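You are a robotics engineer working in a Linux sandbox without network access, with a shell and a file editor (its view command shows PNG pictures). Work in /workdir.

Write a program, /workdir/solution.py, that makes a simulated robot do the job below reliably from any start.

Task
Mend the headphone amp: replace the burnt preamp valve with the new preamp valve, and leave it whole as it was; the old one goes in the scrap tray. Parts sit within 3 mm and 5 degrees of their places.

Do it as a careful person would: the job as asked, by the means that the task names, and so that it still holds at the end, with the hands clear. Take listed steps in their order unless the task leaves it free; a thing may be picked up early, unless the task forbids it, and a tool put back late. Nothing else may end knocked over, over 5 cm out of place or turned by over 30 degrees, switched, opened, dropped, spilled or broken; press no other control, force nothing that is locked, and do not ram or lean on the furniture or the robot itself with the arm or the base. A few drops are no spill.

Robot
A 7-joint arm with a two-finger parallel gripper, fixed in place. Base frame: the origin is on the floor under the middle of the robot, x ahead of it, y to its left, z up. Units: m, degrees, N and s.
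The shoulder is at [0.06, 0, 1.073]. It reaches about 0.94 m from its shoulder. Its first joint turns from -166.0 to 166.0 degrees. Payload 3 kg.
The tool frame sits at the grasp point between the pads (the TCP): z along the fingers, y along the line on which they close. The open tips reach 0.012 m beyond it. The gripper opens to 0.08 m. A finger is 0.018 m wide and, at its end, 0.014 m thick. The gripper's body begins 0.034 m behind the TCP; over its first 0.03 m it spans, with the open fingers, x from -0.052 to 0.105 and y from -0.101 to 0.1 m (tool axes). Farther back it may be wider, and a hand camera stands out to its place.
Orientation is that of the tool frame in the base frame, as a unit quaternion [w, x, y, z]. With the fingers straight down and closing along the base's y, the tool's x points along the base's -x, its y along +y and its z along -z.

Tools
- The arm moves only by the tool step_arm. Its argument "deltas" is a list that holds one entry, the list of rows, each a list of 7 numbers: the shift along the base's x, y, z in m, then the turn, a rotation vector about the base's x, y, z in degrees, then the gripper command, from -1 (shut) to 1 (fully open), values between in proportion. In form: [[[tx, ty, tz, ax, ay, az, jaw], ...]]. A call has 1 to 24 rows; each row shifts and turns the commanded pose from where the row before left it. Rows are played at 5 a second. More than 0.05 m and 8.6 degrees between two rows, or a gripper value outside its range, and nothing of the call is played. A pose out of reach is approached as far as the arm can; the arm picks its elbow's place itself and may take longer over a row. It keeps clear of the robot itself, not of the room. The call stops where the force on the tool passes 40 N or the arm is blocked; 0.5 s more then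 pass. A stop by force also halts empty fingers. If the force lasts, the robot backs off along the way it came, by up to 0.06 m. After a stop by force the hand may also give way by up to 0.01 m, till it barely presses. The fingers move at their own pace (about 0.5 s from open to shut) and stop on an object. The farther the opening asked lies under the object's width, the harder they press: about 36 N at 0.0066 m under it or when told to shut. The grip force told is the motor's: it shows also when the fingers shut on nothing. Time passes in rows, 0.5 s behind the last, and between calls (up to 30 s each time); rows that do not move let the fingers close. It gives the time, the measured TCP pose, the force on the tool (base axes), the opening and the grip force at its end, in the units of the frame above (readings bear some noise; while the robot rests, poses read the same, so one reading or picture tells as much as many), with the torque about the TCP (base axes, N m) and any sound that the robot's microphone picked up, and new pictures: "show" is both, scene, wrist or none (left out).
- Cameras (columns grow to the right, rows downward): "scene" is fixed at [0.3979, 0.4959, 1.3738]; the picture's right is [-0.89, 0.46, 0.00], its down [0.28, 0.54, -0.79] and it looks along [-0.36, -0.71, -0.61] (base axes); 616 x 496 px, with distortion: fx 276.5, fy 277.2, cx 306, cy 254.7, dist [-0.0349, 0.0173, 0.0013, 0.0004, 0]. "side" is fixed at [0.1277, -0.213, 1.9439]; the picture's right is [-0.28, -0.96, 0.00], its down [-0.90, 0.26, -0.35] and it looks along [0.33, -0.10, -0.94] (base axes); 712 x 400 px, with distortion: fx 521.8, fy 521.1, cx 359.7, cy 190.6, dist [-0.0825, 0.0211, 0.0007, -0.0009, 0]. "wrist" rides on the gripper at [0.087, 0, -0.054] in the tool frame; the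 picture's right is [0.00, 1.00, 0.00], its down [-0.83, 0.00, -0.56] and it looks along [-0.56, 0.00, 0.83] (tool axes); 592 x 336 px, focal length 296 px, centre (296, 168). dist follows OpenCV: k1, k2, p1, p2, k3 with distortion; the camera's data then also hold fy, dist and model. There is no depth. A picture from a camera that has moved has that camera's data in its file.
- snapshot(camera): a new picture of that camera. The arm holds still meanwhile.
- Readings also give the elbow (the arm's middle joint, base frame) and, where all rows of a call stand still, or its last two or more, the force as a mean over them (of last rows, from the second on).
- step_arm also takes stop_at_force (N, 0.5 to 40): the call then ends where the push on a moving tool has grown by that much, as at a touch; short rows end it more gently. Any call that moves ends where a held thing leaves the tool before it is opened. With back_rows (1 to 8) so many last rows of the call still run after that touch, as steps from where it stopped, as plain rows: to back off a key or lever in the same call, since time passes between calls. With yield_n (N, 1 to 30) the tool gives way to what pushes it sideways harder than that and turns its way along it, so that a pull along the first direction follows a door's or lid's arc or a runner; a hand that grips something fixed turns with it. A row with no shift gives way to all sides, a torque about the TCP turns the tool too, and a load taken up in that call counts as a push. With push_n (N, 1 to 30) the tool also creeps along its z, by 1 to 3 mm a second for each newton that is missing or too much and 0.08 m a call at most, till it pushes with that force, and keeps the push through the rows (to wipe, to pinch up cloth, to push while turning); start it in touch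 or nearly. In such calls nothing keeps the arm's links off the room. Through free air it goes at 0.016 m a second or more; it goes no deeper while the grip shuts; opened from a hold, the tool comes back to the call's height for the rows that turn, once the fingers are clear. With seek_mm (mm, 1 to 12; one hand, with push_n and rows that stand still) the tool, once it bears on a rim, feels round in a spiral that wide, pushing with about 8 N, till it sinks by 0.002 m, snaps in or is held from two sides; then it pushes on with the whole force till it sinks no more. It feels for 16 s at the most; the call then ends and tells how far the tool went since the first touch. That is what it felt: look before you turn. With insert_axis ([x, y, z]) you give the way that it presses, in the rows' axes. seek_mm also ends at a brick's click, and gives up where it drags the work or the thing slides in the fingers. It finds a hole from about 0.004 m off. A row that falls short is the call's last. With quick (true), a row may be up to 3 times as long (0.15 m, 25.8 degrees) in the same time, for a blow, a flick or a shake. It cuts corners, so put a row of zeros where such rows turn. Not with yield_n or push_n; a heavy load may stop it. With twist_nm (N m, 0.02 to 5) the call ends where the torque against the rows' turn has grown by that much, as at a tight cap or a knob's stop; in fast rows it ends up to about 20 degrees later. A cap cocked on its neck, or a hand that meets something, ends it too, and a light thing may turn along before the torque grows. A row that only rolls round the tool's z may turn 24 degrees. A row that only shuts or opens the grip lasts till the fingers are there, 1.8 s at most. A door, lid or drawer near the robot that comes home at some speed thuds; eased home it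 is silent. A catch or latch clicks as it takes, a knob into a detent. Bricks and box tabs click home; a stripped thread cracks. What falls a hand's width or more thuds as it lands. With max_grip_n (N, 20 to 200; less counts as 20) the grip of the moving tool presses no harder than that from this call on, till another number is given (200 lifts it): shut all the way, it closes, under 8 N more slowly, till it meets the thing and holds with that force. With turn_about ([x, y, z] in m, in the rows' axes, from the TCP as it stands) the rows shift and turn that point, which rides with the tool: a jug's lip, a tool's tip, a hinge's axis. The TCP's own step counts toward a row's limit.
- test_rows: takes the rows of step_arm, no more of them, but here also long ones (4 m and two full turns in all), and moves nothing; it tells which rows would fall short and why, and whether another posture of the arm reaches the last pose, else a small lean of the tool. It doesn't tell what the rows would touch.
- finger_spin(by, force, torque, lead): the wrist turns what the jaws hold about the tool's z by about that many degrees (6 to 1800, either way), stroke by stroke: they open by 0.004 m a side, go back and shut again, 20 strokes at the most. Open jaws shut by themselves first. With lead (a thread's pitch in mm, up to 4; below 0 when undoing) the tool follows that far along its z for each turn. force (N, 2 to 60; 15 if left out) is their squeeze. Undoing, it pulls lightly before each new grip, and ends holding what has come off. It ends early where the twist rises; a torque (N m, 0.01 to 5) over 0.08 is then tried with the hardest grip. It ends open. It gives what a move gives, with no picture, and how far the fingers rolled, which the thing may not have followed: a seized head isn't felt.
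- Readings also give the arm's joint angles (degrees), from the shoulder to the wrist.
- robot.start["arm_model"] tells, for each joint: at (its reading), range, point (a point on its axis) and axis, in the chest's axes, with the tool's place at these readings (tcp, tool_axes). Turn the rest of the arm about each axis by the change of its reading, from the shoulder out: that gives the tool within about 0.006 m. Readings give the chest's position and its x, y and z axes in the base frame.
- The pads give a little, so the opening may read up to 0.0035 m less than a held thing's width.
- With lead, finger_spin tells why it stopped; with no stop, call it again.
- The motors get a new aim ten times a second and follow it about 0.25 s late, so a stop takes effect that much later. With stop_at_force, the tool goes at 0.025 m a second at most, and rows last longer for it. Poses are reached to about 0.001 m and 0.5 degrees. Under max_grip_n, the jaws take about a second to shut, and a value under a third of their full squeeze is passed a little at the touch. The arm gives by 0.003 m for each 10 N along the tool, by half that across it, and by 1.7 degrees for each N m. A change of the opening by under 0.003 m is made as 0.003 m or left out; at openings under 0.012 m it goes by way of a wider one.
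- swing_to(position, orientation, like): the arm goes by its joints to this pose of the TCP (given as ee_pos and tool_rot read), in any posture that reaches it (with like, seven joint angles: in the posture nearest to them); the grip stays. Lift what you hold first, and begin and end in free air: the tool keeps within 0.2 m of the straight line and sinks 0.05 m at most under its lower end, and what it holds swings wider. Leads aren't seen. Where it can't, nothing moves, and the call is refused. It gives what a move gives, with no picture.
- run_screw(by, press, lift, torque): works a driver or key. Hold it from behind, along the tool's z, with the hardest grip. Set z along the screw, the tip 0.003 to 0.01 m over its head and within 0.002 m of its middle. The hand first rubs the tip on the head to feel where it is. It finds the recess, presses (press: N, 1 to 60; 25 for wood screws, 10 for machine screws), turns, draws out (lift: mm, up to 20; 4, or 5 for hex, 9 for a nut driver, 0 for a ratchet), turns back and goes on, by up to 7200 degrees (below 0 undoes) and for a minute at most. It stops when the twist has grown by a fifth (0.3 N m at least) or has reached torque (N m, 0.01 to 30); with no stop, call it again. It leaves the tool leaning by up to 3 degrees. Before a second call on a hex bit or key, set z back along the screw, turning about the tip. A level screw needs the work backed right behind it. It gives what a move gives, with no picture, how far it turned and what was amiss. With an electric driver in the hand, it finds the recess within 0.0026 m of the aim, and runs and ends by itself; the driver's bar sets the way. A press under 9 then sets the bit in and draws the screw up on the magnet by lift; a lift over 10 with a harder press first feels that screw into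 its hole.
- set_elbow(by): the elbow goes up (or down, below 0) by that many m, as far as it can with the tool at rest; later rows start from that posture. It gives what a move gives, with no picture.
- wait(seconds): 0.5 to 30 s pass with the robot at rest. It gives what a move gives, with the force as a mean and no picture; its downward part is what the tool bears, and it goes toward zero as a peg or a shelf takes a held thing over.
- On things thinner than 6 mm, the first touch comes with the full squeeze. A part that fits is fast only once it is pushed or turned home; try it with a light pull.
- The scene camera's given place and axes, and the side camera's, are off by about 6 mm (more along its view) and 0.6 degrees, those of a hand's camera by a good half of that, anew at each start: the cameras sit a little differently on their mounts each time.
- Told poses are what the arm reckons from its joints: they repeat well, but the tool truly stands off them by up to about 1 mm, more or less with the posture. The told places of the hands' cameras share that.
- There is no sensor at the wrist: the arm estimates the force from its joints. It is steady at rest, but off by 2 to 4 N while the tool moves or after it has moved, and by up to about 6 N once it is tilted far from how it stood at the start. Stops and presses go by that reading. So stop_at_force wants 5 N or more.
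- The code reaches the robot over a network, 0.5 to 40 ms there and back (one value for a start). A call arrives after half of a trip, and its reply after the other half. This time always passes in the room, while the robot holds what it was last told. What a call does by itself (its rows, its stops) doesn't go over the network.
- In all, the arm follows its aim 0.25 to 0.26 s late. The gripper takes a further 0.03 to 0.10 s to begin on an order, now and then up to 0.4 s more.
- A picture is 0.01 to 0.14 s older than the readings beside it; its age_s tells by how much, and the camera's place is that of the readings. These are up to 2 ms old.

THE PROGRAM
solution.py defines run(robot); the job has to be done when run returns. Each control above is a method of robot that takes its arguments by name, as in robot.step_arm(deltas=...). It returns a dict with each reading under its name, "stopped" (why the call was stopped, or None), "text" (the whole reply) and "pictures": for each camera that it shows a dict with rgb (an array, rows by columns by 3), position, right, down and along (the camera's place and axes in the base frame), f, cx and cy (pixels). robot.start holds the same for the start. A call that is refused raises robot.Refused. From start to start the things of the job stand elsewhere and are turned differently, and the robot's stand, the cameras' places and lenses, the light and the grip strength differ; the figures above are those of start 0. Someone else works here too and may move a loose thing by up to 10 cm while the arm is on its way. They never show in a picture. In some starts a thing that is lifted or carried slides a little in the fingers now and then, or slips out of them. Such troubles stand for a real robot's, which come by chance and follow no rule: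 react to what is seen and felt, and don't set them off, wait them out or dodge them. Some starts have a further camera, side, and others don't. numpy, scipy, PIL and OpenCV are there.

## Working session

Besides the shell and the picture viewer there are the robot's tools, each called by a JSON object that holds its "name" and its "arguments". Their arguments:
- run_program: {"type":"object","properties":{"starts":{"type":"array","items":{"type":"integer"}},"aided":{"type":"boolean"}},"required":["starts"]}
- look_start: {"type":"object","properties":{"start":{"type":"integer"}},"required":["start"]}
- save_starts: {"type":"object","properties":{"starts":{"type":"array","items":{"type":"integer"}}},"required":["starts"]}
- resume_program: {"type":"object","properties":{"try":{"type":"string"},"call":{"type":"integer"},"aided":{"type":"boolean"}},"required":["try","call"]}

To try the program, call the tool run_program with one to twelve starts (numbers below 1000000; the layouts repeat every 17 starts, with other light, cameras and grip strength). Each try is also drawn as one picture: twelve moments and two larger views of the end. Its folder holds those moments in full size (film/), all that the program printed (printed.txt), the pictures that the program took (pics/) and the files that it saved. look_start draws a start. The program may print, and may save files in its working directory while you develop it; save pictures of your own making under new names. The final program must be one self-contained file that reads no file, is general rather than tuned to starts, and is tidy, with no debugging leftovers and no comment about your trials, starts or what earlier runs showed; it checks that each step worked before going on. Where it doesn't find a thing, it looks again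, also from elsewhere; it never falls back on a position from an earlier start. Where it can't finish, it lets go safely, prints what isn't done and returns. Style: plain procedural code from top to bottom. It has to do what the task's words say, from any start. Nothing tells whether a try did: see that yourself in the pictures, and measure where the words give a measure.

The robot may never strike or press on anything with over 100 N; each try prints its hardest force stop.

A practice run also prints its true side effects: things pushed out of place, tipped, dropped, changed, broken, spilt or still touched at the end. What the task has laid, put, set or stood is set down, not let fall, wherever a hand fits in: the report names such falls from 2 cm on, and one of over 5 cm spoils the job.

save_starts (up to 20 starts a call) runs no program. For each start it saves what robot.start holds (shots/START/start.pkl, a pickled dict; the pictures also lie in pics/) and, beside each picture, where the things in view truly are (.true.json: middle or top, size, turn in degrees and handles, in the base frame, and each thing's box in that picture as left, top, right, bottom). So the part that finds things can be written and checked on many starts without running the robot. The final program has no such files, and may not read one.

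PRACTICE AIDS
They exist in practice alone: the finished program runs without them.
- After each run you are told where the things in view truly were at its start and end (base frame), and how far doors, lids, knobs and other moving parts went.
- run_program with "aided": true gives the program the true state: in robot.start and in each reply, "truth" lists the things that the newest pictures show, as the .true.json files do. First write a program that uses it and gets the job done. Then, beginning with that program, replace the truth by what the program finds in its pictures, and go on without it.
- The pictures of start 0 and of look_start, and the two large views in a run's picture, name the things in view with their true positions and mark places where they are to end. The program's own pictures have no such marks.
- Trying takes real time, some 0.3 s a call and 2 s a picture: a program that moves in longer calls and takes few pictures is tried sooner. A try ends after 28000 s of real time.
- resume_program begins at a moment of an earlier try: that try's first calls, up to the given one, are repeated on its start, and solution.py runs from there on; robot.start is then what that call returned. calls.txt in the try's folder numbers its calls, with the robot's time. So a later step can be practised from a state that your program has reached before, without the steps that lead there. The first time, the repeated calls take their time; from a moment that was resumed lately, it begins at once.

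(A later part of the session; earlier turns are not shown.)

{"name": "run_program", "arguments": {"starts": [2,7,8,12], "aided": true}}

```text
start 2: the program ran to its end; ended at 1018 s after 540 calls; force stops 0; side effects: none; picture: runs/018_start2/film.png
truly, at the start (base frame, m): headphone amp middle [0.693, 0.039, 0.786], turned -40.0 degrees; valve shield middle [0.68, 0.023, 0.823], turned -40.0 degrees; valve guard middle [0.68, 0.023, 0.845], turned -40.0 degrees; power valve middle [0.639, 0.057, 0.829], turned -40.0 degrees; power valve middle [0.72, -0.01, 0.829], turned -40.0 degrees; new preamp valve middle [0.588, 0.445, 0.756], turned 125.0 degrees; scrap tray inside top [0.457, 0.511, 0.744], turned -45.0 degrees; valve board middle [0.539, 0.417, 0.749], turned -45.0 degrees; scrap tray middle [0.457, 0.511, 0.752], turned -45.0 degrees
truly, at the end (base frame, m): headphone amp middle [0.693, 0.039, 0.786], turned -40.0 degrees; valve shield middle [0.68, 0.024, 0.823], turned -79.0 degrees; valve guard middle [0.68, 0.024, 0.845], turned -40.0 degrees; power valve middle [0.64, 0.057, 0.829], turned -40.0 degrees; power valve middle [0.72, -0.01, 0.829], turned -40.0 degrees; new preamp valve middle [0.68, 0.023, 0.821], turned -74.0 degrees; burnt preamp valve middle [0.455, 0.509, 0.754], turned 59.0 degrees; scrap tray inside top [0.457, 0.511, 0.744], turned -45.0 degrees; cress seedling middle [0.827, -0.333, 0.913], turned 125.0 degrees
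truly, parts that move: heated propagator lamp switch turns from 0 (shut) to 48 (open) degrees: -0 at the start, -0 to -0 on the way, -0 at the end; heated propagator warmth selector turns from 0 (shut) to 150 (open) degrees: 0 at the start, 0 to 0 on the way, 0 at the end; kitchen scale tare button slides from 0 (shut) to 2 (open) mm: -0 at the start, -0 to -0 on the way, -0 at the end
Looking again: the new valve slipped out of the fingers.
Looking again: the new valve slipped out of the fingers.
Looking again: the valve shield slipped out of the fingers.
Looking again: the valve guard slipped out of the fingers.
The amp is mended.

start 7: the program ran to its end; ended at 680 s after 372 calls; force stops 0; side effects: none; picture: runs/018_start7/film.png
truly, at the start (base frame, m): headphone amp middle [0.77, 0.212, 0.786], turned -65.0 degrees; valve shield middle [0.751, 0.203, 0.823], turned -65.0 degrees; valve guard middle [0.751, 0.203, 0.845], turned -65.0 degrees; power valve middle [0.729, 0.25, 0.829], turned -65.0 degrees; power valve middle [0.773, 0.156, 0.829], turned -65.0 degrees; new preamp valve middle [0.482, 0.446, 0.75], turned -50.0 degrees; burnt preamp valve middle [0.751, 0.203, 0.821], turned -65.0 degrees; scrap tray inside top [0.402, 0.448, 0.744], turned -23.0 degrees; valve board middle [0.514, 0.379, 0.749], turned -23.0 degrees; scrap tray middle [0.402, 0.448, 0.752], turned -23.0 degrees
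truly, at the end (base frame, m): headphone amp middle [0.77, 0.212, 0.786], turned -65.0 degrees; valve shield middle [0.751, 0.204, 0.823], turned -41.0 degrees; valve guard middle [0.751, 0.204, 0.845], turned -65.0 degrees; power valve middle [0.729, 0.25, 0.829], turned -65.0 degrees; power valve middle [0.773, 0.156, 0.829], turned -65.0 degrees; new preamp valve middle [0.752, 0.203, 0.821], turned -120.0 degrees; burnt preamp valve middle [0.4, 0.446, 0.754], turned -132.0 degrees; scrap tray inside top [0.401, 0.448, 0.744], turned -23.0 degrees; teal band t-shirt middle [1.014, 0.277, 0.772], its own corners (two of the hem, then the upper outer ends) [[0.961, 0.218, 0.741], [1.006, 0.275, 0.741], [1.118, 0.242, 0.741], [0.921, 0.293, 0.741]], the middle of its top edge [1.089, 0.321, 0.745], 21% lying open; valve board middle [0.514, 0.379, 0.749], turned -23.0 degrees; jacket middle [0.968, 0.519, 1.23], turned -40.0 degrees
truly, parts that move: kitchen scale tare button slides from 0 (shut) to 2 (open) mm: -0 at the start, -0 to -0 on the way, -0 at the end
Looking again: the valve shield slipped out of the fingers.
Looking again: the valve shield slipped out of the fingers.
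The amp is mended.

start 8: the program ran to its end; ended at 694 s after 370 calls; force stops 0; side effects: none; picture: runs/018_start8/film.png
truly, at the start (base frame, m): headphone amp middle [0.798, 0.173, 0.786], turned -46.0 degrees; valve shield middle [0.783, 0.158, 0.823], turned -46.0 degrees; valve guard middle [0.783, 0.158, 0.845], turned -46.0 degrees; power valve middle [0.747, 0.196, 0.829], turned -46.0 degrees; power valve middle [0.819, 0.121, 0.829], turned -46.0 degrees; new preamp valve middle [0.561, 0.389, 0.76], turned 171.0 degrees; burnt preamp valve middle [0.783, 0.158, 0.821], turned -46.0 degrees; scrap tray inside top [0.455, 0.453, 0.744], turned -47.0 degrees
truly, at the end (base frame, m): headphone amp middle [0.797, 0.173, 0.786], turned -46.0 degrees; valve shield middle [0.783, 0.158, 0.823], turned 35.0 degrees; valve guard middle [0.783, 0.159, 0.845], turned -46.0 degrees; power valve middle [0.746, 0.196, 0.829], turned -46.0 degrees; power valve middle [0.819, 0.121, 0.829], turned -46.0 degrees; new preamp valve middle [0.783, 0.158, 0.821], turned -145.0 degrees; burnt preamp valve middle [0.452, 0.456, 0.754], turned -137.0 degrees; scrap tray inside top [0.455, 0.453, 0.744], turned -47.0 degrees; teal band t-shirt middle [1.049, 0.242, 0.772], its own corners (two of the hem, then the upper outer ends) [[0.996, 0.183, 0.741], [1.042, 0.24, 0.741], [1.154, 0.207, 0.741], [0.956, 0.258, 0.741]], the middle of its top edge [1.124, 0.285, 0.745], 21% lying open; jacket middle [1.004, 0.484, 1.23], turned -40.0 degrees
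truly, parts that move: kitchen scale tare button slides from 0 (shut) to 2 (open) mm: -0 at the start, -0 to -0 on the way, -0 at the end
Looking again: the valve guard slipped out of the fingers.
Looking again: the valve shield slipped out of the fingers.
Looking again: the valve shield slipped out of the fingers.
The amp is mended.

start 12: the program ran to its end; ended at 1081 s after 571 calls; force stops 0; side effects: none; picture: runs/018_start12/film.png
truly, at the start (base frame, m): headphone amp middle [0.738, -0.027, 0.786], turned -54.0 degrees; valve shield middle [0.721, -0.039, 0.823], turned -54.0 degrees; valve guard middle [0.721, -0.039, 0.845], turned -54.0 degrees; power valve middle [0.691, 0.003, 0.829], turned -54.0 degrees; power valve middle [0.752, -0.081, 0.829], turned -54.0 degrees; new preamp valve middle [0.579, 0.404, 0.758], turned 93.0 degrees; scrap tray inside top [0.502, 0.488, 0.744], turned -45.0 degrees
truly, at the end (base frame, m): headphone amp middle [0.738, -0.027, 0.786], turned -54.0 degrees; valve shield middle [0.721, -0.039, 0.823], turned 23.0 degrees; valve guard middle [0.722, -0.04, 0.845], turned -54.0 degrees; power valve middle [0.691, 0.003, 0.829], turned -54.0 degrees; power valve middle [0.752, -0.081, 0.829], turned -54.0 degrees; new preamp valve middle [0.722, -0.04, 0.821], turned -9.0 degrees; burnt preamp valve middle [0.502, 0.489, 0.754], turned 119.0 degrees; scrap tray inside top [0.502, 0.488, 0.744], turned -45.0 degrees; cress seedling middle [0.863, -0.368, 0.913], turned 125.0 degrees; heated propagator warmth selector middle [1.076, -0.298, 0.894], turned to 0.0 degrees (shut 0.0, open 150.0); heated propagator lamp switch middle [1.127, -0.236, 0.885], turned to -0.0 degrees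 (shut 0.0, open 48.0)
truly, parts that move: heated propagator warmth selector turns from 0 (shut) to 150 (open) degrees: 0 at the start, 0 to 0 on the way, 0 at the end; heated propagator lamp switch turns from 0 (shut) to 48 (open) degrees: -0 at the start, -0 to -0 on the way, -0 at the end
Looking again: the valve guard slipped out of the fingers.
Looking again: the valve shield slipped out of the fingers.
Looking again: the burnt valve slipped out of the fingers.
Looking again: the new valve slipped out of the fingers.
Looking again: the valve shield slipped out of the fingers.
The amp is mended.
```

```bash
cd /workdir && cp -r src src_bak18 && for f in src/*.py; do awk -v f=$f 'length>104{print f":"NR": "$0}' $f; done; python -m pyflakes final.py 2>&1 | head; sed -n '/^# -* the job/,$p' src/e_job.py | tail -32
```

```text
src/a_models.py:200: HOMES = {name: [("amp", pose((0, 0, SEAT[name])))] + [("board", HOLDER)] * (name == "new") for name in SEAT}
src/a_models.py:215: STANCES = dict(amp=[(resting("amp"), 360)], tray=[(resting("tray"), 180)], board=[(resting("board"), 90)],
src/b_vision.py:70:             length = np.linalg.norm(np.diff(project(view, cam, ends), axis=1)[:, 0], axis=1).clip(0, 900)
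src/b_vision.py:108:         votes = cv2.GaussianBlur(peaks, (9, 1), 2)[rows, np.rint(2 * (shifts @ normals.T + reach)).astype(int)]
src/b_vision.py:135:             ((project(view, view["tool"] @ mounted(x), carry(where(frame, view["tool"]) @ placed(x), own))
src/b_vision.py:155:             x = x - np.linalg.solve(weighted @ J + np.diag(slack ** -2.0), weighted @ miss + x / slack ** 2)
src/b_vision.py:202:     """Per pixel: how well the bench, and how well these things explain it; whether the hand hides it."""
src/b_vision.py:284:             like = np.maximum(bench, things) if key == "around" else (1 - np.maximum(bench, things)) ** 2
src/b_vision.py:290:         return seen.max(0) if key == "around" else seen.sum(0) / np.maximum(seen.sum(0)[..., 1:], overlap)
src/b_vision.py:320:         blacks.append(np.float32(likeness(view["tones"], "black") * (1 - bench) * (1 - things) * in_view))
src/b_vision.py:330:             lines = cv2.GaussianBlur(black, (0, 0), blur) - cv2.GaussianBlur(black, (0, 0), 3 * blur + 3)
src/b_vision.py:335:     dark = sum(on_plane(view, cv2.blur(black, (25, 25)), grid, TABLE + 0.04) for view, black in zip(views, blacks))
src/b_vision.py:344:         tries = x[:, None] + chance.normal(size=(len(x), 16, 6)) * (0.0012, 0.0012, 0.0012, 2.5, 0.6, 1) * blur
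src/c_arm.py:98:     risk = cv2.dilate(heights, disc(0.05 if held() == "guard" else 0.01)) - TABLE + (np.abs(reach - 0.6) > 0.2)
src/c_arm.py:121:     """Carry the held thing to over a pose of the tool, gently and no higher than it takes to clear the rest.
src/c_arm.py:128:     lifts = np.array([0.02 + np.max(heights[cells(p)] - p[:, 2]) for p in swept]).clip(0 if over_deck else None)
src/c_arm.py:140:     if np.linalg.norm((goal - S["tool"])[:3, 3]) > 0.01 or np.linalg.norm(turn_between(S["tool"], goal)) > 4:
src/c_arm.py:203:     return tuple(np.rint((points[:, :2] - S["plan"][0, 0]) / CELL).astype(int).clip(0, len(S["plan"]) - 1).T)
src/c_arm.py:228:     """Per cell of the plan, the height to keep above; whatever is neither known nor bare is given 12 cm."""
src/d_look.py:37:     spots = [carry(yawed(b), (0.58 + shift / 300, 0, TABLE)) + S["shoulder"] * (1, 1, 0) for b in bearings]
src/d_look.py:60:         return sum(map(first, choice)) + np.sum(1 / (0.05 + np.sin(apart / 2) ** 2) + 2 * np.cos(apart) ** 2)
src/d_look.py:64:     views = pictures_from(sorted(chosen, key=lambda tool: posture(tool)[0][6], reverse=bool(wrist > -45)))
src/d_look.py:109:     """Where to look for a thing, and whether that is a place of the job: near first, then everywhere."""
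src/d_look.py:131:     return np.linalg.norm(carry(off, MIDDLE[name]) - MIDDLE[name]) < 0.002 and max(lean(off), twist) < 3.5
src/d_look.py:150:     if name == "old" and (np.abs(carry(inv(where("tray")), middle(name))) < (0.048, 0.043, 0.035)).all():
src/e_job.py:6: GRIP = dict(shield=(0.061, 0.0156), old=(0.046, 0.0105), new=(0.046, 0.0105))  # height to hold at, radius
src/e_job.py:10:     """The tool's pose in a thing's frame: at this height, leaning from its axis, and set back from it."""
src/e_job.py:24:     It is taken from the top, or slanted to stand it up; just to lay it down, also across or by its ends.
src/e_job.py:41:                          hold(height, tilt, max(0, 0.0145 + slant / 8000 - radius) + shallow) @ yawed(turn)))
src/e_job.py:43:         grasp = hold(0.033 if name == "shield" else 0.03, 90, 0.004 + shallow) @ pose((0, aside, 0)) @ yawed(turn)
src/e_job.py:84:     """The cost, the thing's pose and the grasp of the best way to take it so that it can be put at a place."""
src/e_job.py:89:         picks = [(cost + awkwardness(T @ grasp, width(name, grasp) + PLAY, name), T) for T in spun(name)]
src/e_job.py:103:     """Places on the bare bench with room around them, those near the thing and within the work first."""
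src/e_job.py:131:         return [where("tray") @ T @ resting(name, (0, tilt, 0), 0.004) for T in turns for tilt in (40, 90)]
src/e_job.py:134:     stance = resting(name, (0, 0, 0) if place == "aside" else (side, 0, 0) if name == "guard" else (0, 90, 0))
src/e_job.py:143:             goals = [goal for cost, _, goal in costs if least < limit and (place == "aside" or cost < least + 1)]
src/e_job.py:154:         if np.linalg.norm((tool - S["tool"])[:3, 3]) > 0.0003 or np.linalg.norm(turn_between(S["tool"], tool)) > 0.3:
src/e_job.py:159:     """Lower the tool toward a pose till it touches; a stop counts once it comes again at the same height."""
src/e_job.py:200:     stopped = glide(raised(S["tool"], HEADROOM[name] if over_socket else 0.02), step=0.01, stop_at_force=25)
src/e_job.py:229:     """Lower the held thing till it stands at its place, pushed home if that is a seat; tells whether it does."""
src/e_job.py:280:     """A move, then moves that make it easier: to a free spot first, or a loose neighbour out of the way."""
src/e_job.py:287:         if cover != name and PLACE[cover][0] == "room" and np.linalg.norm(middle(cover) - middle(name)) < 0.15:
src/e_job.py:342:                 glide(raised(S["tool"], TABLE - carry(where(name), POINTS[name])[:, 2].min()), step=0.005, stop_at_force=6)
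src/e_job.py:353:              plan=bench, chart=np.zeros(bench.shape, np.float32), shunned=[], bumps=[], unsure={*FIXTURES, "new"})
python3.13: No module named pyflakes
            if held():
                glide(raised(S["tool"], TABLE - carry(where(name), POINTS[name])[:, 2].min()), step=0.005, stop_at_force=6)
                let_go(name)
    glide(at_cruise(S["tool"]))


def run(robot):
    start = note(robot.start)
    arm = {key: np.array(value) for key, value in start["arm_model"].items()}
    chest = np.array(start["chest position"])
    bench = plan_grid((0.4, 0), 0.9, CELL)
    S.update(robot=robot, arm=arm, chest=chest, shoulder=chest + arm["point"][1], mount=MOUNT, jaw=1.0,
             plan=bench, chart=np.zeros(bench.shape, np.float32), shunned=[], bumps=[], unsure={*FIXTURES, "new"})
    PLACE.update({name: ("room", np.eye(4)) for name in (*FIXTURES, "new")})
    PLACE.update({name: HOMES[name][0] for name in ("old", "shield", "guard")})
    for _ in range(30):
        try:
            if "survey" not in S:
                survey()
            for name in (*FIXTURES, "guard", "shield", "old", "new"):
                if name in S["unsure"] and (not held() or name == S["bound for"]):
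                    locate(name)
            if not undone():
                break
            move(*next_move())
        except Trouble as trouble:
            print(f"Looking again: {trouble}.")
    withdraw()
    for name, place in undone():
        print(f"Not done: the {TITLE[name]} is not in its place at the {TITLE[place]}.")
    if not undone():
        print("The amp is mended.")
```

```bash
cd /workdir && cat build.sh && wc -l src/*.py && cat src/a_models.py src/b_vision.py
```

```text
#!/bin/sh
cd /workdir; cat src/a_models.py src/b_vision.py src/c_arm.py src/d_look.py src/e_job.py > final.py
if [ "$1" = final ]; then cp final.py solution.py; else cat final.py dev.py > solution.py; fi
python -m py_compile solution.py && wc -l final.py
  232 src/a_models.py
  378 src/b_vision.py
  263 src/c_arm.py
  175 src/d_look.py
  372 src/e_job.py
 1420 total
"""Mend the headphone amp: swap the burnt preamp valve for the new one.

The new valve is first stood up in the holder on its board, so that it can be taken from
above. Then guard and shield are set aside, the burnt valve is laid in the scrap tray, and
new valve, shield and guard go onto the amp. Everything is found with the hand camera, by
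matching simple solid models of the parts to colours and edges.
"""
import functools
import itertools
import operator

import cv2
import numpy as np
from scipy.spatial import ConvexHull
from scipy.spatial.transform import Rotation

TABLE = 0.74  # height of the bench top
UP = np.array([0.0, 0.0, 1.0])

S = {}       # the robot, its last reading, the camera's mount, the map of the bench
PLACE = {}   # thing -> (frame, pose in it); a frame is "room", "tool" or another thing


class Trouble(Exception):
    """A step did not go as planned; the job is taken up again from a fresh look."""


# ---------------------------------------------------------------- poses (4 x 4, metres)

inv = np.linalg.inv
first = operator.itemgetter(0)


def unit(v):
    return np.asarray(v, float) / np.linalg.norm(v, axis=-1, keepdims=True)


def pose(shift=(0, 0, 0), turn=(0, 0, 0)):
    """A pose from a position and a rotation vector in degrees."""
    T = np.eye(4)
    T[:3, :3] = cv2.Rodrigues(np.radians(np.array(turn, float)))[0]
    T[:3, 3] = shift
    return T


def yawed(degrees):
    return pose(turn=(0, 0, degrees))


def raised(T, height):
    return pose((0, 0, height)) @ T


def carry(T, points):
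    return np.asarray(points) @ T[:3, :3].T + T[:3, 3]


def turn_between(A, B):
    return Rotation.from_matrix(B[:3, :3] @ A[:3, :3].T).as_rotvec(degrees=True)


def heading(v):
    return np.degrees(np.arctan2(v[1], v[0]))


def lean(T):
    """The angle between a pose's z axis and the vertical."""
    return np.degrees(np.arccos(np.clip(T[2, 2], -1, 1)))


def where(name, tool=None):
    """The pose of a thing in the room."""
    if name == "room":
        return np.eye(4)
    if name == "tool":
        return S["tool"] if tool is None else tool
    frame, T = PLACE[name]
    return where(frame, tool) @ T


def middle(name):
    return carry(where(name), MIDDLE[name])


def riding_on(name):
    """A thing and all that sits on it."""
    return [name] + [n for n, (frame, _) in PLACE.items() if frame == name]


def held():
    return next(iter(riding_on("tool")[1:]), None)


def doubt(name):
    """Mark a thing, and the light things that lie loose near it, for a fresh look."""
    S["unsure"] |= {name} | {n for n in riding_on("room")[1:]
                             if n != "amp" and np.linalg.norm((middle(n) - middle(name))[:2]) < 0.1}


# ---------------------------------------------------------------- the parts (millimetres)

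MOUNT = pose((0.0866, 0, -0.0536), (0, -34.21, 0)) @ yawed(90)  # the hand camera, as told


def block(x, y, z, rounding=0):
    corners = np.array(list(itertools.product(
        *[(min(side) + rounding, max(side) - rounding) for side in (x, y, z)])), float)
    if not rounding:
        return corners
    ball = unit([v for v in itertools.product(range(3), repeat=3) if max(v) == 2])
    return np.vstack([c + rounding * ball * np.sign(c - corners.mean(0)) for c in corners])


def lathe(profile, x=0, y=0, sides=24):
    """A round body about an upright axis, from (height, radius) pairs."""
    a = np.arange(sides) * 2 * np.pi / sides
    return np.vstack([np.c_[x + r * np.cos(a), y + r * np.sin(a), np.full(sides, z)]
                      for z, r in profile])


def drum(bottom, top, radius, x=0, y=0):
    return lathe([(bottom, radius), (top, radius)], x, y)


def bar(y, z):
    return lathe([(-84.5, 1.7), (84.5, 1.7)], y, z, 12)[:, [2, 0, 1]]


def solid(paint, points):
    """The convex hull of the points, with its planes and edges, in metres."""
    points = points / 1000
    hull = ConvexHull(points)
    normals = hull.equations[:, :3]
    edges = np.array([[*np.delete(face, k), i, j]
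                      for i, face in enumerate(hull.simplices)
                      for k, j in enumerate(hull.neighbors[i])
                      if j > i and normals[i] @ normals[j] < 0.9999])
    centre = points.mean(0)
    return dict(paint=paint, ends=points[edges[:, :2]], sides=normals[edges[:, 2:]],
                planes=np.unique(hull.equations.round(7), axis=0), points=points,
                centre=centre, radius=np.linalg.norm(points - centre, axis=1).max())


def valve(body, cap):
    return [("black", lathe([(0, 2.2), (2.5, 3.9), (8, 3.9)])), ("black", drum(8, 18.1, 10.6)),
            (body, drum(18.1, 40.7, 10.2)), (cap, lathe([(40.7, 10.2), (48.5, 10.2), (55.5, 7.5)]))]


def shapes():
    """Each thing stands on z = 0. The amp's origin is under its preamp socket, y to its back."""
    amp = [("brass", block((-99.6, 99.6), (-38.8, 91), (4.5, 49.9), 2)),
           ("blue", drum(50, 85.3, 11.6, 0, 68)),
           ("knob", drum(-50.8, -38.8, 11.4, 68.2, 26.6)[:, [0, 2, 1]]),
           ("china", drum(50, 59, 12.2)), ("bore", drum(58, 59.05, 4.2))]
    guard = [("black", bar(0, 88.1)), ("handle", block((-21.6, 21.6), (-5.8, 5.8), (90, 111), 2))]
    board = [("ply", block((-41, 41), (-41, 41), (0, 6))),
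             ("table", drum(6, 18, 14.1)), ("hole", drum(17, 18.05, 4.2))]
    tray = [("red", block((-52, 52), (-47, 47), (0, 4)))]
    for s in (-1, 1):
        amp += [("walnut", block((s * 99.6, s * 107.3), (-39.2, 91.5), (3.7, 51.1))),
                ("black", block((s * 36.3, s * 87.8), (46.4, 85.7), (45, 92), 6.2)),
                ("chrome", block((s * 80.7, s * 89.8), (-31.7, 31.7), (50, 57))),
                ("china", drum(50, 58.6, 12.2, s * 52)), ("black", drum(58.6, 68.8, 13, s * 52)),
                ("glass", drum(68.8, 108, 13.1, s * 52)),
                ("chrome", lathe([(108, 13.1), (113.8, 13.1), (122.5, 9.6)], s * 52)),
                ("chrome", drum(122.5, 127, 1.5, s * 52))]
        guard += [("black", block((s * 84.5, s * 87.7), (-27.9, 27.9), (0, 91.9)))]
        guard += [("black", bar(s * 25, 21.9 + 22.1 * k)) for k in range(4)]
        board += [("table", block((s * 41, s * 45), (-45, 45), (0, 9))),
                  ("table", block((-41, 41), (s * 41, s * 45), (0, 9)))]
        tray += [("red", block((s * 51, s * 54.5), (-46, 46), (3, 24.2))),
                 ("red", block((-51, 51), (s * 46, s * 49.5), (3, 24.2)))]
    shield = [("mirror", drum(0, 65.9, 15.6)), ("lid", drum(65.9, 66, 15.6)),
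              ("bore", drum(65, 66.05, 7.1)), ("bore", drum(-0.05, 1, 14))]
    pad = block((-11, 11), (-2, 17), (-12, 13))
    finger = [("finger", pad),
              ("finger", np.vstack([pad[pad[:, 2] < 0], block((-13, 13), (0, 30), (-40, -30))]))]
    tip = block((-9.5, 9.5), (0, 14), (-12, 12))
    jaw = [("finger", tip),
           ("finger", np.vstack([tip[tip[:, 2] < 0], block((-11, 11), (0, 30), (-40, -30))]))]
    hand = [("hand", block((-36, 36), (-106, 106), (-100, -33))),
            ("hand", block((-55, -32), (-17, 17), (-80, -43))),
            ("hand", block((-45, 45), (-94, 94), (-162, -100))), ("hand", drum(-295, -100, 58)),
            ("hand", carry(pose(1000 * MOUNT[:3, 3], (0, -34, 0)), block(*[(-16, 16)] * 3)))]
    return dict(amp=amp, guard=guard, shield=shield, board=board, tray=tray,
                finger=finger, jaw=jaw, hand=hand, wrist=[("hand", drum(-135, 135, 58))],
                new=valve("glass", "chrome"), old=valve("soot", "white"))


MODEL = {name: [solid(*part) for part in parts] for name, parts in shapes().items()}
POINTS = {name: np.vstack([s["points"] for s in model]) for name, model in MODEL.items()}
MIDDLE = {name: (p.min(0) + p.max(0)) / 2 for name, p in POINTS.items()}
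TITLE = dict(amp="amp", guard="valve guard", shield="valve shield", board="valve board",
             tray="scrap tray", new="new valve", old="burnt valve")

# Height of each part's foot over the bench when it is home on the amp, or in the board's holder.
SEAT = dict(guard=0.05, shield=0.05, old=0.051, new=0.051)
HOLDER = pose((0, 0, 0.010))
HEADROOM = dict(guard=0.072, shield=0.072, old=0.016, new=0.016)  # the lift that frees it to the front
HOMES = {name: [("amp", pose((0, 0, SEAT[name])))] + [("board", HOLDER)] * (name == "new") for name in SEAT}

FIXTURES = ("amp", "tray", "board")
COVERS = ("guard", "shield")
ROUND = ("shield", "old", "new")


def resting(name, tilt=(0, 0, 0), level=TABLE):
    """The pose of a thing that is tilted so and rests on a level top, its middle over the origin."""
    T = pose(turn=tilt)
    x, y, _ = carry(T, MIDDLE[name])
    return pose((-x, -y, level - min(carry(T, POINTS[name])[:, 2].min(), 0))) @ T


# How each thing may be found, and after how many degrees of turning it looks the same again.
STANCES = dict(amp=[(resting("amp"), 360)], tray=[(resting("tray"), 180)], board=[(resting("board"), 90)],
               **{name: [(resting(name, (0, tilt, 0), TABLE + level), 360 if tilt else 10)
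                         for tilt in (0, 90) for level in (0.002, 0.05)] for name in ROUND})
STANCES["shield"].append((resting("shield", (0, 180, 0)), 10))

# Colours relative to the bench, as logarithms of (brightness, red/green, green/blue): mean, spread.
COLOUR = dict(
    table=((0, 0, 0), (0.4, 0.055, 0.11)), brass=((0, -0.17, -0.14), (0.45, 0.05, 0.09)),
    black=((-0.9, -0.2, -0.32), (0.38, 0.07, 0.1)), blue=((-0.57, -0.36, -0.8), (0.45, 0.11, 0.22)),
    walnut=((-0.55, 0.05, -0.07), (0.3, 0.07, 0.12)), knob=((-0.7, -0.08, -0.19), (0.3, 0.08, 0.12)),
    handle=((-0.4, 0.06, -0.06), (0.35, 0.09, 0.12)), glass=((-0.35, -0.21, -0.3), (0.28, 0.06, 0.1)),
    chrome=((-0.35, -0.17, -0.27), (0.5, 0.09, 0.14)), lid=((0.1, -0.21, -0.29), (0.45, 0.06, 0.09)),
    hole=((-0.9, 0.02, -0.03), (0.45, 0.15, 0.18)), bore=((-0.95, -0.1, -0.13), (0.5, 0.13, 0.17)),
    ply=((0.25, -0.13, -0.13), (0.25, 0.04, 0.06)), red=((-0.5, 0.7, -0.3), (0.45, 0.25, 0.1)),
    china=((0.2, -0.19, -0.25), (0.35, 0.05, 0.08)), white=((0.35, -0.19, -0.25), (0.35, 0.07, 0.1)),
    soot=((-0.9, -0.03, -0.03), (0.4, 0.1, 0.15)))
TO_TONES = np.array([[1 / 3, 1 / 3, 1 / 3], [1, -1, 0], [0, 1, -1]])
LOG_RGB = {paint: inv(TO_TONES) @ mean for paint, (mean, _) in COLOUR.items()}


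# ---------------------------------------------------------------- pictures and models

# How far a fit may move a thing along, and turn it about, the axes of its frame (mm, degrees).
ON_BENCH = (30, 30, 0.03, 0.003, 0.003, 20)
FREE = (15, 15, 5, 10, 10, 20)
IN_FINGERS = (0.2, 0.02, 0.6, 0.01, 0.4, 0.01)
MOUNT_SLACK = (2, 2, 3, 0.2, 0.2, 0.2)


def camera(view):
    return view["tool"] @ S["mount"]


def project(view, cam, points):
    q = carry(inv(cam), points)
    return q[..., :2] / np.maximum(q[..., 2:], 1e-3) * view["f"] + view["centre"]


def rays(view, pixels):
    along = np.c_[(pixels - view["centre"]) / view["f"], np.ones(len(pixels))]
    return unit(along) @ camera(view)[:3, :3].T


def sample(image, pixels):
    """Values of an image at an array of pixel positions; 0 outside of it."""
    grid = pixels.reshape(len(pixels), -1, 2).astype(np.float32)
    return cv2.remap(image, grid, None, cv2.INTER_LINEAR).reshape(pixels.shape[:-1] + image.shape[2:])


def scene(view, names):
    """Models and poses of these things, and of the fingers, when the picture was taken."""
    fingers = [view["tool"] @ yawed(a) @ pose((0, view["gap"] / 2, 0)) for a in (0, 180)]
    return ([(MODEL[n], where(n, view["tool"])) for n in names]
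            + [(MODEL["finger"], T) for T in fingers])


def cast(bodies, eye, directions):
    """Distance to, and paint of, what each ray meets first."""
    depth = np.full(len(directions), np.inf)
    paint = np.full(len(directions), "table", dtype="U8")
    for model, T in bodies:
        origin, d = carry(inv(T), eye), directions @ T[:3, :3]
        for s in model:
            m = s["centre"] - origin
            near = np.flatnonzero(m @ m - (d @ m) ** 2 < s["radius"] ** 2)
            if len(near):
                slope = d[near] @ s["planes"][:, :3].T + 1e-12
                t = -(s["planes"] @ [*origin, 1]) / slope
                enter = np.where(slope < 0, t, 0).max(1)
                hit = (enter < np.where(slope > 0, t, np.inf).min(1)) & (enter < depth[near])
                depth[near[hit]], paint[near[hit]] = enter[hit], s["paint"]
    return depth, paint


def outline(view, name):
    """Points on the visible borders between the paints of a thing and of what sits on it.

    Gives the points in the room, the borders' normals in the picture and the paints either side.
    """
    cam = camera(view)
    eye = cam[:3, 3]
    points, tangents = [], []
    for model, T in scene(view, riding_on(name))[:-2]:
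        for s in model:
            facing = np.einsum("ekj,ej->ek", s["sides"], carry(inv(T), eye) - s["ends"][:, 0]) > 0
            sharp = (s["sides"][:, 0] * s["sides"][:, 1]).sum(1) < 0.5
            ends = carry(T, s["ends"][(facing[:, 0] != facing[:, 1]) | (facing.all(1) & sharp)])
            length = np.linalg.norm(np.diff(project(view, cam, ends), axis=1)[:, 0], axis=1).clip(0, 900)
            marks = np.arange(1, length.sum(), 1 if s["radius"] < 0.008 else 2.5)
            i = np.searchsorted(length.cumsum(), marks)
            back = (length.cumsum()[i] - marks) / length[i]
            points.append(ends[i, 1] - back[:, None] * (ends[i, 1] - ends[i, 0]))
            tangents.append(unit(ends[i, 1] - ends[i, 0]))
    points, tangents = np.vstack(points), np.vstack(tangents)
    pixels = project(view, cam, points)
    inside = ((pixels > 4) & (pixels < np.array(view["rgb"].shape[1::-1]) - 5)).all(1)
    points, tangents, pixels = points[inside], tangents[inside], pixels[inside]
    normals = unit(project(view, cam, points + 1e-4 * tangents) - pixels)[:, ::-1] * [1, -1]
    depth, paint = cast(scene(view, PLACE), eye,
                        rays(view, np.vstack([pixels - normals, pixels + normals, pixels])))
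    depth, paint = depth.reshape(3, -1), paint.reshape(3, -1)
    seen = ((depth[2] > np.linalg.norm(points - eye, axis=1) - 0.0015)
            & (paint != "finger").all(0) & (paint[0] != paint[1]))
    return points[seen], normals[seen], paint[:2, seen]


def find_edges(view, pixels, normals, paints, reach):
    """For each outline point, the offset along its normal to the matching edge, and its weight."""
    offsets = np.arange(-reach - 1.5, reach + 1.6, 0.5)
    across = offsets[:, None, None] * normals[:, None, None]
    along = np.array([[-1], [0], [1]]) * (normals[:, ::-1] * [1, -1])[:, None, None]
    profile = sample(view["rgb"], pixels[:, None, None] + across + along).mean(2)
    change = (profile[:, 4:] - profile[:, :-4]) / (profile.mean(1, keepdims=True) + 8)
    offsets = offsets[3:-3]
    before, after = [np.array([LOG_RGB.get(p, np.full(3, np.nan)) for p in side]) for side in paints]
    known = np.linalg.norm(after - before, axis=1) > 0.7
    strength = np.linalg.norm(change, axis=2)
    strength[known] = np.einsum("nsc,nc->ns", change[known], unit((after - before)[known]))
    left, centre, right = strength[:, :-2], strength[:, 1:-1], strength[:, 2:]
    peaks = ((centre >= left) & (centre > right)) * np.sqrt(centre.clip(0, 0.8))
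    rows = np.arange(len(pixels))
    expected = np.zeros(len(pixels))
    if reach > 4:  # the shift of the whole outline on which most points agree
        shifts = np.array([s for s in itertools.product(range(-reach, reach + 1), repeat=2)
                           if np.hypot(*s) <= reach])
        votes = cv2.GaussianBlur(peaks, (9, 1), 2)[rows, np.rint(2 * (shifts @ normals.T + reach)).astype(int)]
        expected = normals @ shifts[votes.sum(1).argmax()]
    best = (peaks * np.exp(-0.7 * ((offsets - expected[:, None]) / min(reach, 4)) ** 2)).argmax(1)
    a, b, c = left[rows, best], centre[rows, best], right[rows, best]
    between = 0.25 * np.clip((a - c) / np.minimum(a - 2 * b + c, -1e-6), -1, 1)
    return offsets[best] + between, (peaks[rows, best] > 0) * np.clip((b - 0.05) / 0.2, 0, 1)


def fit(name, views, slack, reaches, calibrate=False):
    """Move a thing (and the camera's mount) till its outline lies on the pictures' edges.

    Returns the share of the outline that is borne out.
    """
    frame, start = PLACE[name]
    pivot, mount = pose(carry(start, MIDDLE[name])), S["mount"]
    slack = np.array(slack + (MOUNT_SLACK if calibrate else ()), float)
    if name in ROUND and lean(start) < 30:
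        slack[5] = 0.01

    def placed(x):
        return pivot @ pose(x[:3] / 1000, x[3:6]) @ inv(pivot) @ start

    def mounted(x):
        return mount @ pose(x[6:9] / 1000, x[9:]) if calibrate else mount

    def misses(x):
        return np.concatenate([
            ((project(view, view["tool"] @ mounted(x), carry(where(frame, view["tool"]) @ placed(x), own))
              - target) * normals).sum(1) for view, own, target, normals, _ in matches])

    x = np.zeros(len(slack))
    for reach in reaches:
        matches = []
        for view in views:
            points, normals, paints = outline(view, name)
            if len(points) > 10:
                pixels = project(view, camera(view), points)
                offsets, weights = find_edges(view, pixels, normals, paints, reach)
                matches.append((view, carry(inv(where(name, view["tool"])), points),
                                pixels + offsets[:, None] * normals, normals, weights))
        if not matches:
            return 0.0
        weights = np.concatenate([m[-1] for m in matches])
        for scale in (reach, reach / 2, reach / 3):
            miss = misses(x)
            J = np.column_stack([(misses(x + 0.01 * e) - miss) / 0.01 for e in np.eye(len(x))])
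            weighted = J.T * (weights / (1 + (miss / scale) ** 2))
            x = x - np.linalg.solve(weighted @ J + np.diag(slack ** -2.0), weighted @ miss + x / slack ** 2)
        PLACE[name], S["mount"] = (frame, placed(x)), mounted(x)
    return float(np.mean(weights * (np.abs(misses(x)) < 1.2)))


# ---------------------------------------------------------------- searching by colour

def tones(rgb):
    return (np.log(cv2.GaussianBlur(rgb, (0, 0), 0.8) + 8) @ TO_TONES.T).astype(np.float32)


def learn_bench_colour(views):
    """The bench is the commonest wooden colour in the pictures."""
    pixels = np.vstack([view["tones"][::4, ::4].reshape(-1, 3) for view in views])
    colour = np.array([4.6, 0.33, 0.46])
    for _ in range(12):
        weights = np.exp(-0.5 * (((pixels - colour) / (0.35, 0.05, 0.08)) ** 2).sum(1))
        colour = weights @ pixels / weights.sum()
    S["bench colour"] = colour


def likeness(colours, paint):
    """How much each colour looks like this paint (0 to 1)."""
    mean, spread = COLOUR[paint]
    return np.exp(-0.35 * (((colours - S["bench colour"] - mean) / spread) ** 2).sum(-1))


def colour_match(name, views):
    """How well a thing's paints agree with the pictures where it is thought to be (0 to 1)."""
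    found = {}
    for view in views:
        pixels = project(view, camera(view), carry(where(name, view["tool"]), POINTS[name]))
        low, high = np.clip([pixels.min(0), pixels.max(0)], 1, np.array(view["rgb"].shape[1::-1]) - 2)
        pixels = np.stack(np.meshgrid(*np.linspace(low, high, 50).T), -1).reshape(-1, 2)
        eye, directions = camera(view)[:3, 3], rays(view, pixels)
        depth, paints = cast(scene(view, PLACE), eye, directions)
        own = np.isfinite(depth) & (cast(scene(view, [name])[:1], eye, directions)[0] <= depth)
        if lean(where(name, view["tool"])) > 30:  # bright metal takes its colour from what it faces
            paints = np.select([paints == "lid", paints == "mirror"], ["mirror", "chrome"], paints)
        for paint in set(paints[own]) & set(COLOUR):
            colours = sample(view["tones"], pixels[own & (paints == paint)])
            found.setdefault(paint, []).extend(likeness(colours, paint))
    shares = [np.mean(like) + 0.02 for like in found.values() if len(like) > 20]
    return float(np.exp(np.mean(np.log(shares)))) if shares else 0.0


def backdrop(view, names):
    """Per pixel: how well the bench, and how well these things explain it; whether the hand hides it."""
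    height, width = view["rgb"].shape[:2]
    grid = np.stack(np.meshgrid(np.arange(1, width, 3), np.arange(1, height, 3)), -1)
    depth, paints = cast(scene(view, names), camera(view)[:3, 3], rays(view, grid.reshape(-1, 2)))
    depth, paints = [a.reshape(grid.shape[:2]).repeat(3, 0).repeat(3, 1) for a in (depth, paints)]
    depth, paints = [np.pad(a, (0, 2), "edge")[:height, :width] for a in (depth, paints)]
    bench = likeness(view["tones"], "table")
    things = np.isfinite(depth).astype(float)
    for paint in set(paints[np.isfinite(depth)]) & set(COLOUR) - {"table"}:
        things[paints == paint] = likeness(view["tones"][paints == paint], paint)
    in_view = cv2.erode((depth > 0.12).astype(np.float32), np.ones((9, 9)))
    return bench, things, in_view


def plan_grid(centre, radius, step):
    axis = np.arange(-radius, radius, step)
    return np.stack(np.meshgrid(centre[0] + axis, centre[1] + axis, indexing="ij"), -1)


def on_plane(view, image, grid, height):
    """A picture as it falls on a level plane."""
    points = np.dstack([grid, np.full(grid.shape[:2], height)])
    return sample(image.astype(np.float32), project(view, camera(view), points))


def spread_out(points, count):
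    """Some of the points, as far from each other as can be."""
    chosen, distance = [], np.linalg.norm(points - points.mean(0), axis=1)
    for _ in range(count):
        chosen.append(points[distance.argmax()])
        distance = np.minimum(distance, np.linalg.norm(points - chosen[-1], axis=1))
    return np.array(chosen)


def stencil(name, stance):
    """Points where each paint of a thing shows from above, and points on and around the whole."""
    bodies = [(MODEL[n], stance @ inv(where(name)) @ where(n)) for n in riding_on(name)]
    corners = carry(stance, POINTS[name])
    spots = np.linspace(corners.min(0) - 0.011, corners.max(0) + 0.011, 80)
    spots = np.stack(np.meshgrid(spots[:, 0], spots[:, 1], corners[:, 2].min()), -1).reshape(-1, 3)
    eye = corners.mean(0) + 5 * UP
    directions = unit(spots - eye)
    depth, paints = cast(bodies, eye, directions)
    hit = np.isfinite(depth)
    spots[hit] = eye + directions[hit] * depth[hit, None]
    paints[paints == "mirror"] = "lid"
    areas = {paint: paints == paint for paint in sorted(set(paints[hit]) - {"table"})}
    areas.update(whole=paints != "table", around=~hit)
    cores = {key: cv2.erode(area.reshape(80, 80).astype(np.uint8), np.ones((3, 3))).ravel() > 0
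             for key, area in areas.items()}
    return {key: spread_out(spots[core], 24 if key in COLOUR else 60)
            for key, core in cores.items() if core.sum() > 12}


def distinct(poses, count):
    """The first few of these poses that differ from each other."""
    found = []
    for T in poses:
        if len(found) < count and all(np.linalg.norm((T - F)[:3, 3]) > 0.015
                                      or np.linalg.norm(turn_between(T, F)) > 25 for F in found):
            found.append(T)
    return found


def search(name, views, centre, radius, count):
    """The poses near the centre at which the thing's colours match best, in any of its stances."""
    extent = np.ptp(POINTS[name], axis=0).max()
    step = 0.004 if extent > 0.1 or radius > 0.3 else 0.0025
    pad = int(extent / step) + 8
    grid = plan_grid(centre, radius + pad * step, step)
    size = len(grid) - 2 * pad
    ground = relief(set(FIXTURES) - {name}) + (0 if name in FIXTURES else 9 * ~bench_top())
    ground = ground[cells(grid[pad:-pad, pad:-pad].reshape(-1, 2))].reshape(size, size)
    overlap = 1 if views is S["survey"] else len(views)  # how many of the pictures should show a place
    backdrops = [backdrop(view, [n for n in PLACE if n not in riding_on(name)]) for view in views]

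    @functools.cache
    def picture(key, k):
        bench, things, in_view = backdrops[k]
        if key in COLOUR:
            like = likeness(views[k]["tones"], key) * (1 - 0.8 * things)
        else:
            like = np.maximum(bench, things) if key == "around" else (1 - np.maximum(bench, things)) ** 2
        return np.dstack([like * in_view, in_view])

    @functools.cache
    def layer(key, height):
        seen = np.array([on_plane(view, picture(key, k), grid, height) for k, view in enumerate(views)])
        return seen.max(0) if key == "around" else seen.sum(0) / np.maximum(seen.sum(0)[..., 1:], overlap)

    poses = []
    for stance, symmetry in STANCES[name]:
        spots, peaks = stencil(name, stance), []
        buried = ground > carry(stance, MIDDLE[name])[2]
        for yaw in range(0, symmetry, 10):
            score = -99.0 * buried
            for key, points in spots.items():
                offsets = np.rint(carry(yawed(yaw), points)[:, :2] / step).astype(int) + pad
                mean = sum(layer(key, round(z / 0.006) * 0.006)[i:i + size, j:j + size]
                           for (i, j), z in zip(offsets, points[:, 2])) / len(points)
                like = (mean[..., 0] + 0.02) / (0.6 * mean[..., 1] + 0.4)
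                score += np.log(like) / (len(spots) - 2 if key in COLOUR else 1)
            tops = np.argwhere(score == cv2.dilate(score, np.ones((9, 9))))
            for i, j in tops[np.argsort(-score[tuple(tops.T)])[:count]]:
                peaks.append((score[i, j], pose((*grid[i + pad, j + pad], 0)) @ yawed(yaw) @ stance))
        poses += distinct([T for _, T in sorted(peaks, key=first, reverse=True)], count)
    return poses


def search_bars(name, views, centre, radius, count):
    """The poses near the centre, tilted any way, in which the guard's bars lie on thin black lines."""
    bars = [np.linspace(s["centre"] - (0.08, 0, 0), s["centre"] + (0.08, 0, 0), 7)
            for s in MODEL[name] if np.ptp(s["points"][:, 0]) > 0.1]
    ends = list(itertools.product((-0.086, 0.086), (-0.024, 0, 0.024), (0.004, 0.032, 0.06, 0.088)))
    own = np.vstack(bars + ends) - MIDDLE[name]
    blacks = []
    for view in views:
        bench, things, in_view = backdrop(view, set(PLACE) - {name})
        blacks.append(np.float32(likeness(view["tones"], "black") * (1 - bench) * (1 - things) * in_view))

    def turns(x):
        return Rotation.from_euler("xyz", x[..., 3:], degrees=True)

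    def merit(x, blur):
        axes = turns(x).as_matrix().transpose(0, 2, 1)
        points = own @ axes + x[:, None, :3]
        total = -20 * (TABLE - points[..., 2].min(1)).clip(0) - (axes[:, 2, 2] < -0.3)
        for view, black in zip(views, blacks):
            lines = cv2.GaussianBlur(black, (0, 0), blur) - cv2.GaussianBlur(black, (0, 0), 3 * blur + 3)
            total += sample(lines, project(view, camera(view), points)).mean(1)
        return total

    grid = plan_grid(centre, radius, 0.01)
    dark = sum(on_plane(view, cv2.blur(black, (25, 25)), grid, TABLE + 0.04) for view, black in zip(views, blacks))
    spots = grid.reshape(-1, 2)
    odds = dark.ravel().clip(0, 0.6) ** 2 * bench_top()[cells(spots)] + 1e-9
    chance = np.random.default_rng(0)
    x = np.c_[chance.choice(spots, 30000, p=odds / odds.sum()),
              chance.uniform((TABLE + 0.025, -105, -4, 0), (TABLE + 0.07, 105, 4, 180), (30000, 4))]
    x[::2, 2] += SEAT[name] * (relief(["amp"])[cells(x[::2])] > 0)
    for blur in np.geomspace(4, 1, 24):
        x = x[np.argsort(-merit(x, blur))[:int(100 * blur)]]
        tries = x[:, None] + chance.normal(size=(len(x), 16, 6)) * (0.0012, 0.0012, 0.0012, 2.5, 0.6, 1) * blur
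        tries[:, 0], tries[:, 1] = x, x + (0, 0, 0, 180, 0, 0)
        x = tries[np.arange(len(x)), merit(tries.reshape(-1, 6), blur).reshape(len(x), -1).argmax(1)]
    return distinct([pose(best[:3], turns(best).as_rotvec(degrees=True)) @ pose(-MIDDLE[name])
                     for best in x[np.argsort(-merit(x, 1))]], 2 * count)


def agreement(name, views, slack, reaches=(9, 6, 4, 2, 2), calibrate=False):
    """Fit a thing to the pictures and tell how well edges and colours then agree (0 to 1)."""
    return fit(name, views, slack, reaches, calibrate) * colour_match(name, views) ** 0.5


def trial(name, views, T):
    """The agreement that a thing reaches when fitted from this pose, and the pose that it comes to.

    A pose inside a fixture counts for nothing, and one in the air for little.
    """
    PLACE[name] = ("room", T)
    score = agreement(name, views, ON_BENCH if name in FIXTURES else FREE)
    fixtures = [(n, where(n)) for n in FIXTURES if n != name]
    if middle(name)[2] < TABLE + 0.005 or distance_to(fixtures, middle(name)[None], 0) < 0:
        return 0, where(name)
    points = carry(where(name), POINTS[name])
    afloat = max(0, distance_to(fixtures, points, points[:, 2].min() - TABLE))
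    return score * np.exp(-(afloat / 0.02) ** 2), where(name)


def recognise(name, views, centre, radius, count=5):
    """Trials of the poses near the centre that may explain the pictures, the best first."""
    poses = (search_bars if name == "guard" else search)(name, views, centre, radius, count)
    trials = [trial(name, views, T) for T in poses]
    best = max(trials, key=first)[1]
    pivot = pose(carry(best, MIDDLE[name]))
    trials += [trial(name, views, pivot @ yawed(turn) @ inv(pivot) @ best) for turn in (90, 180, 270)]
    return sorted(trials, key=first, reverse=True)
```

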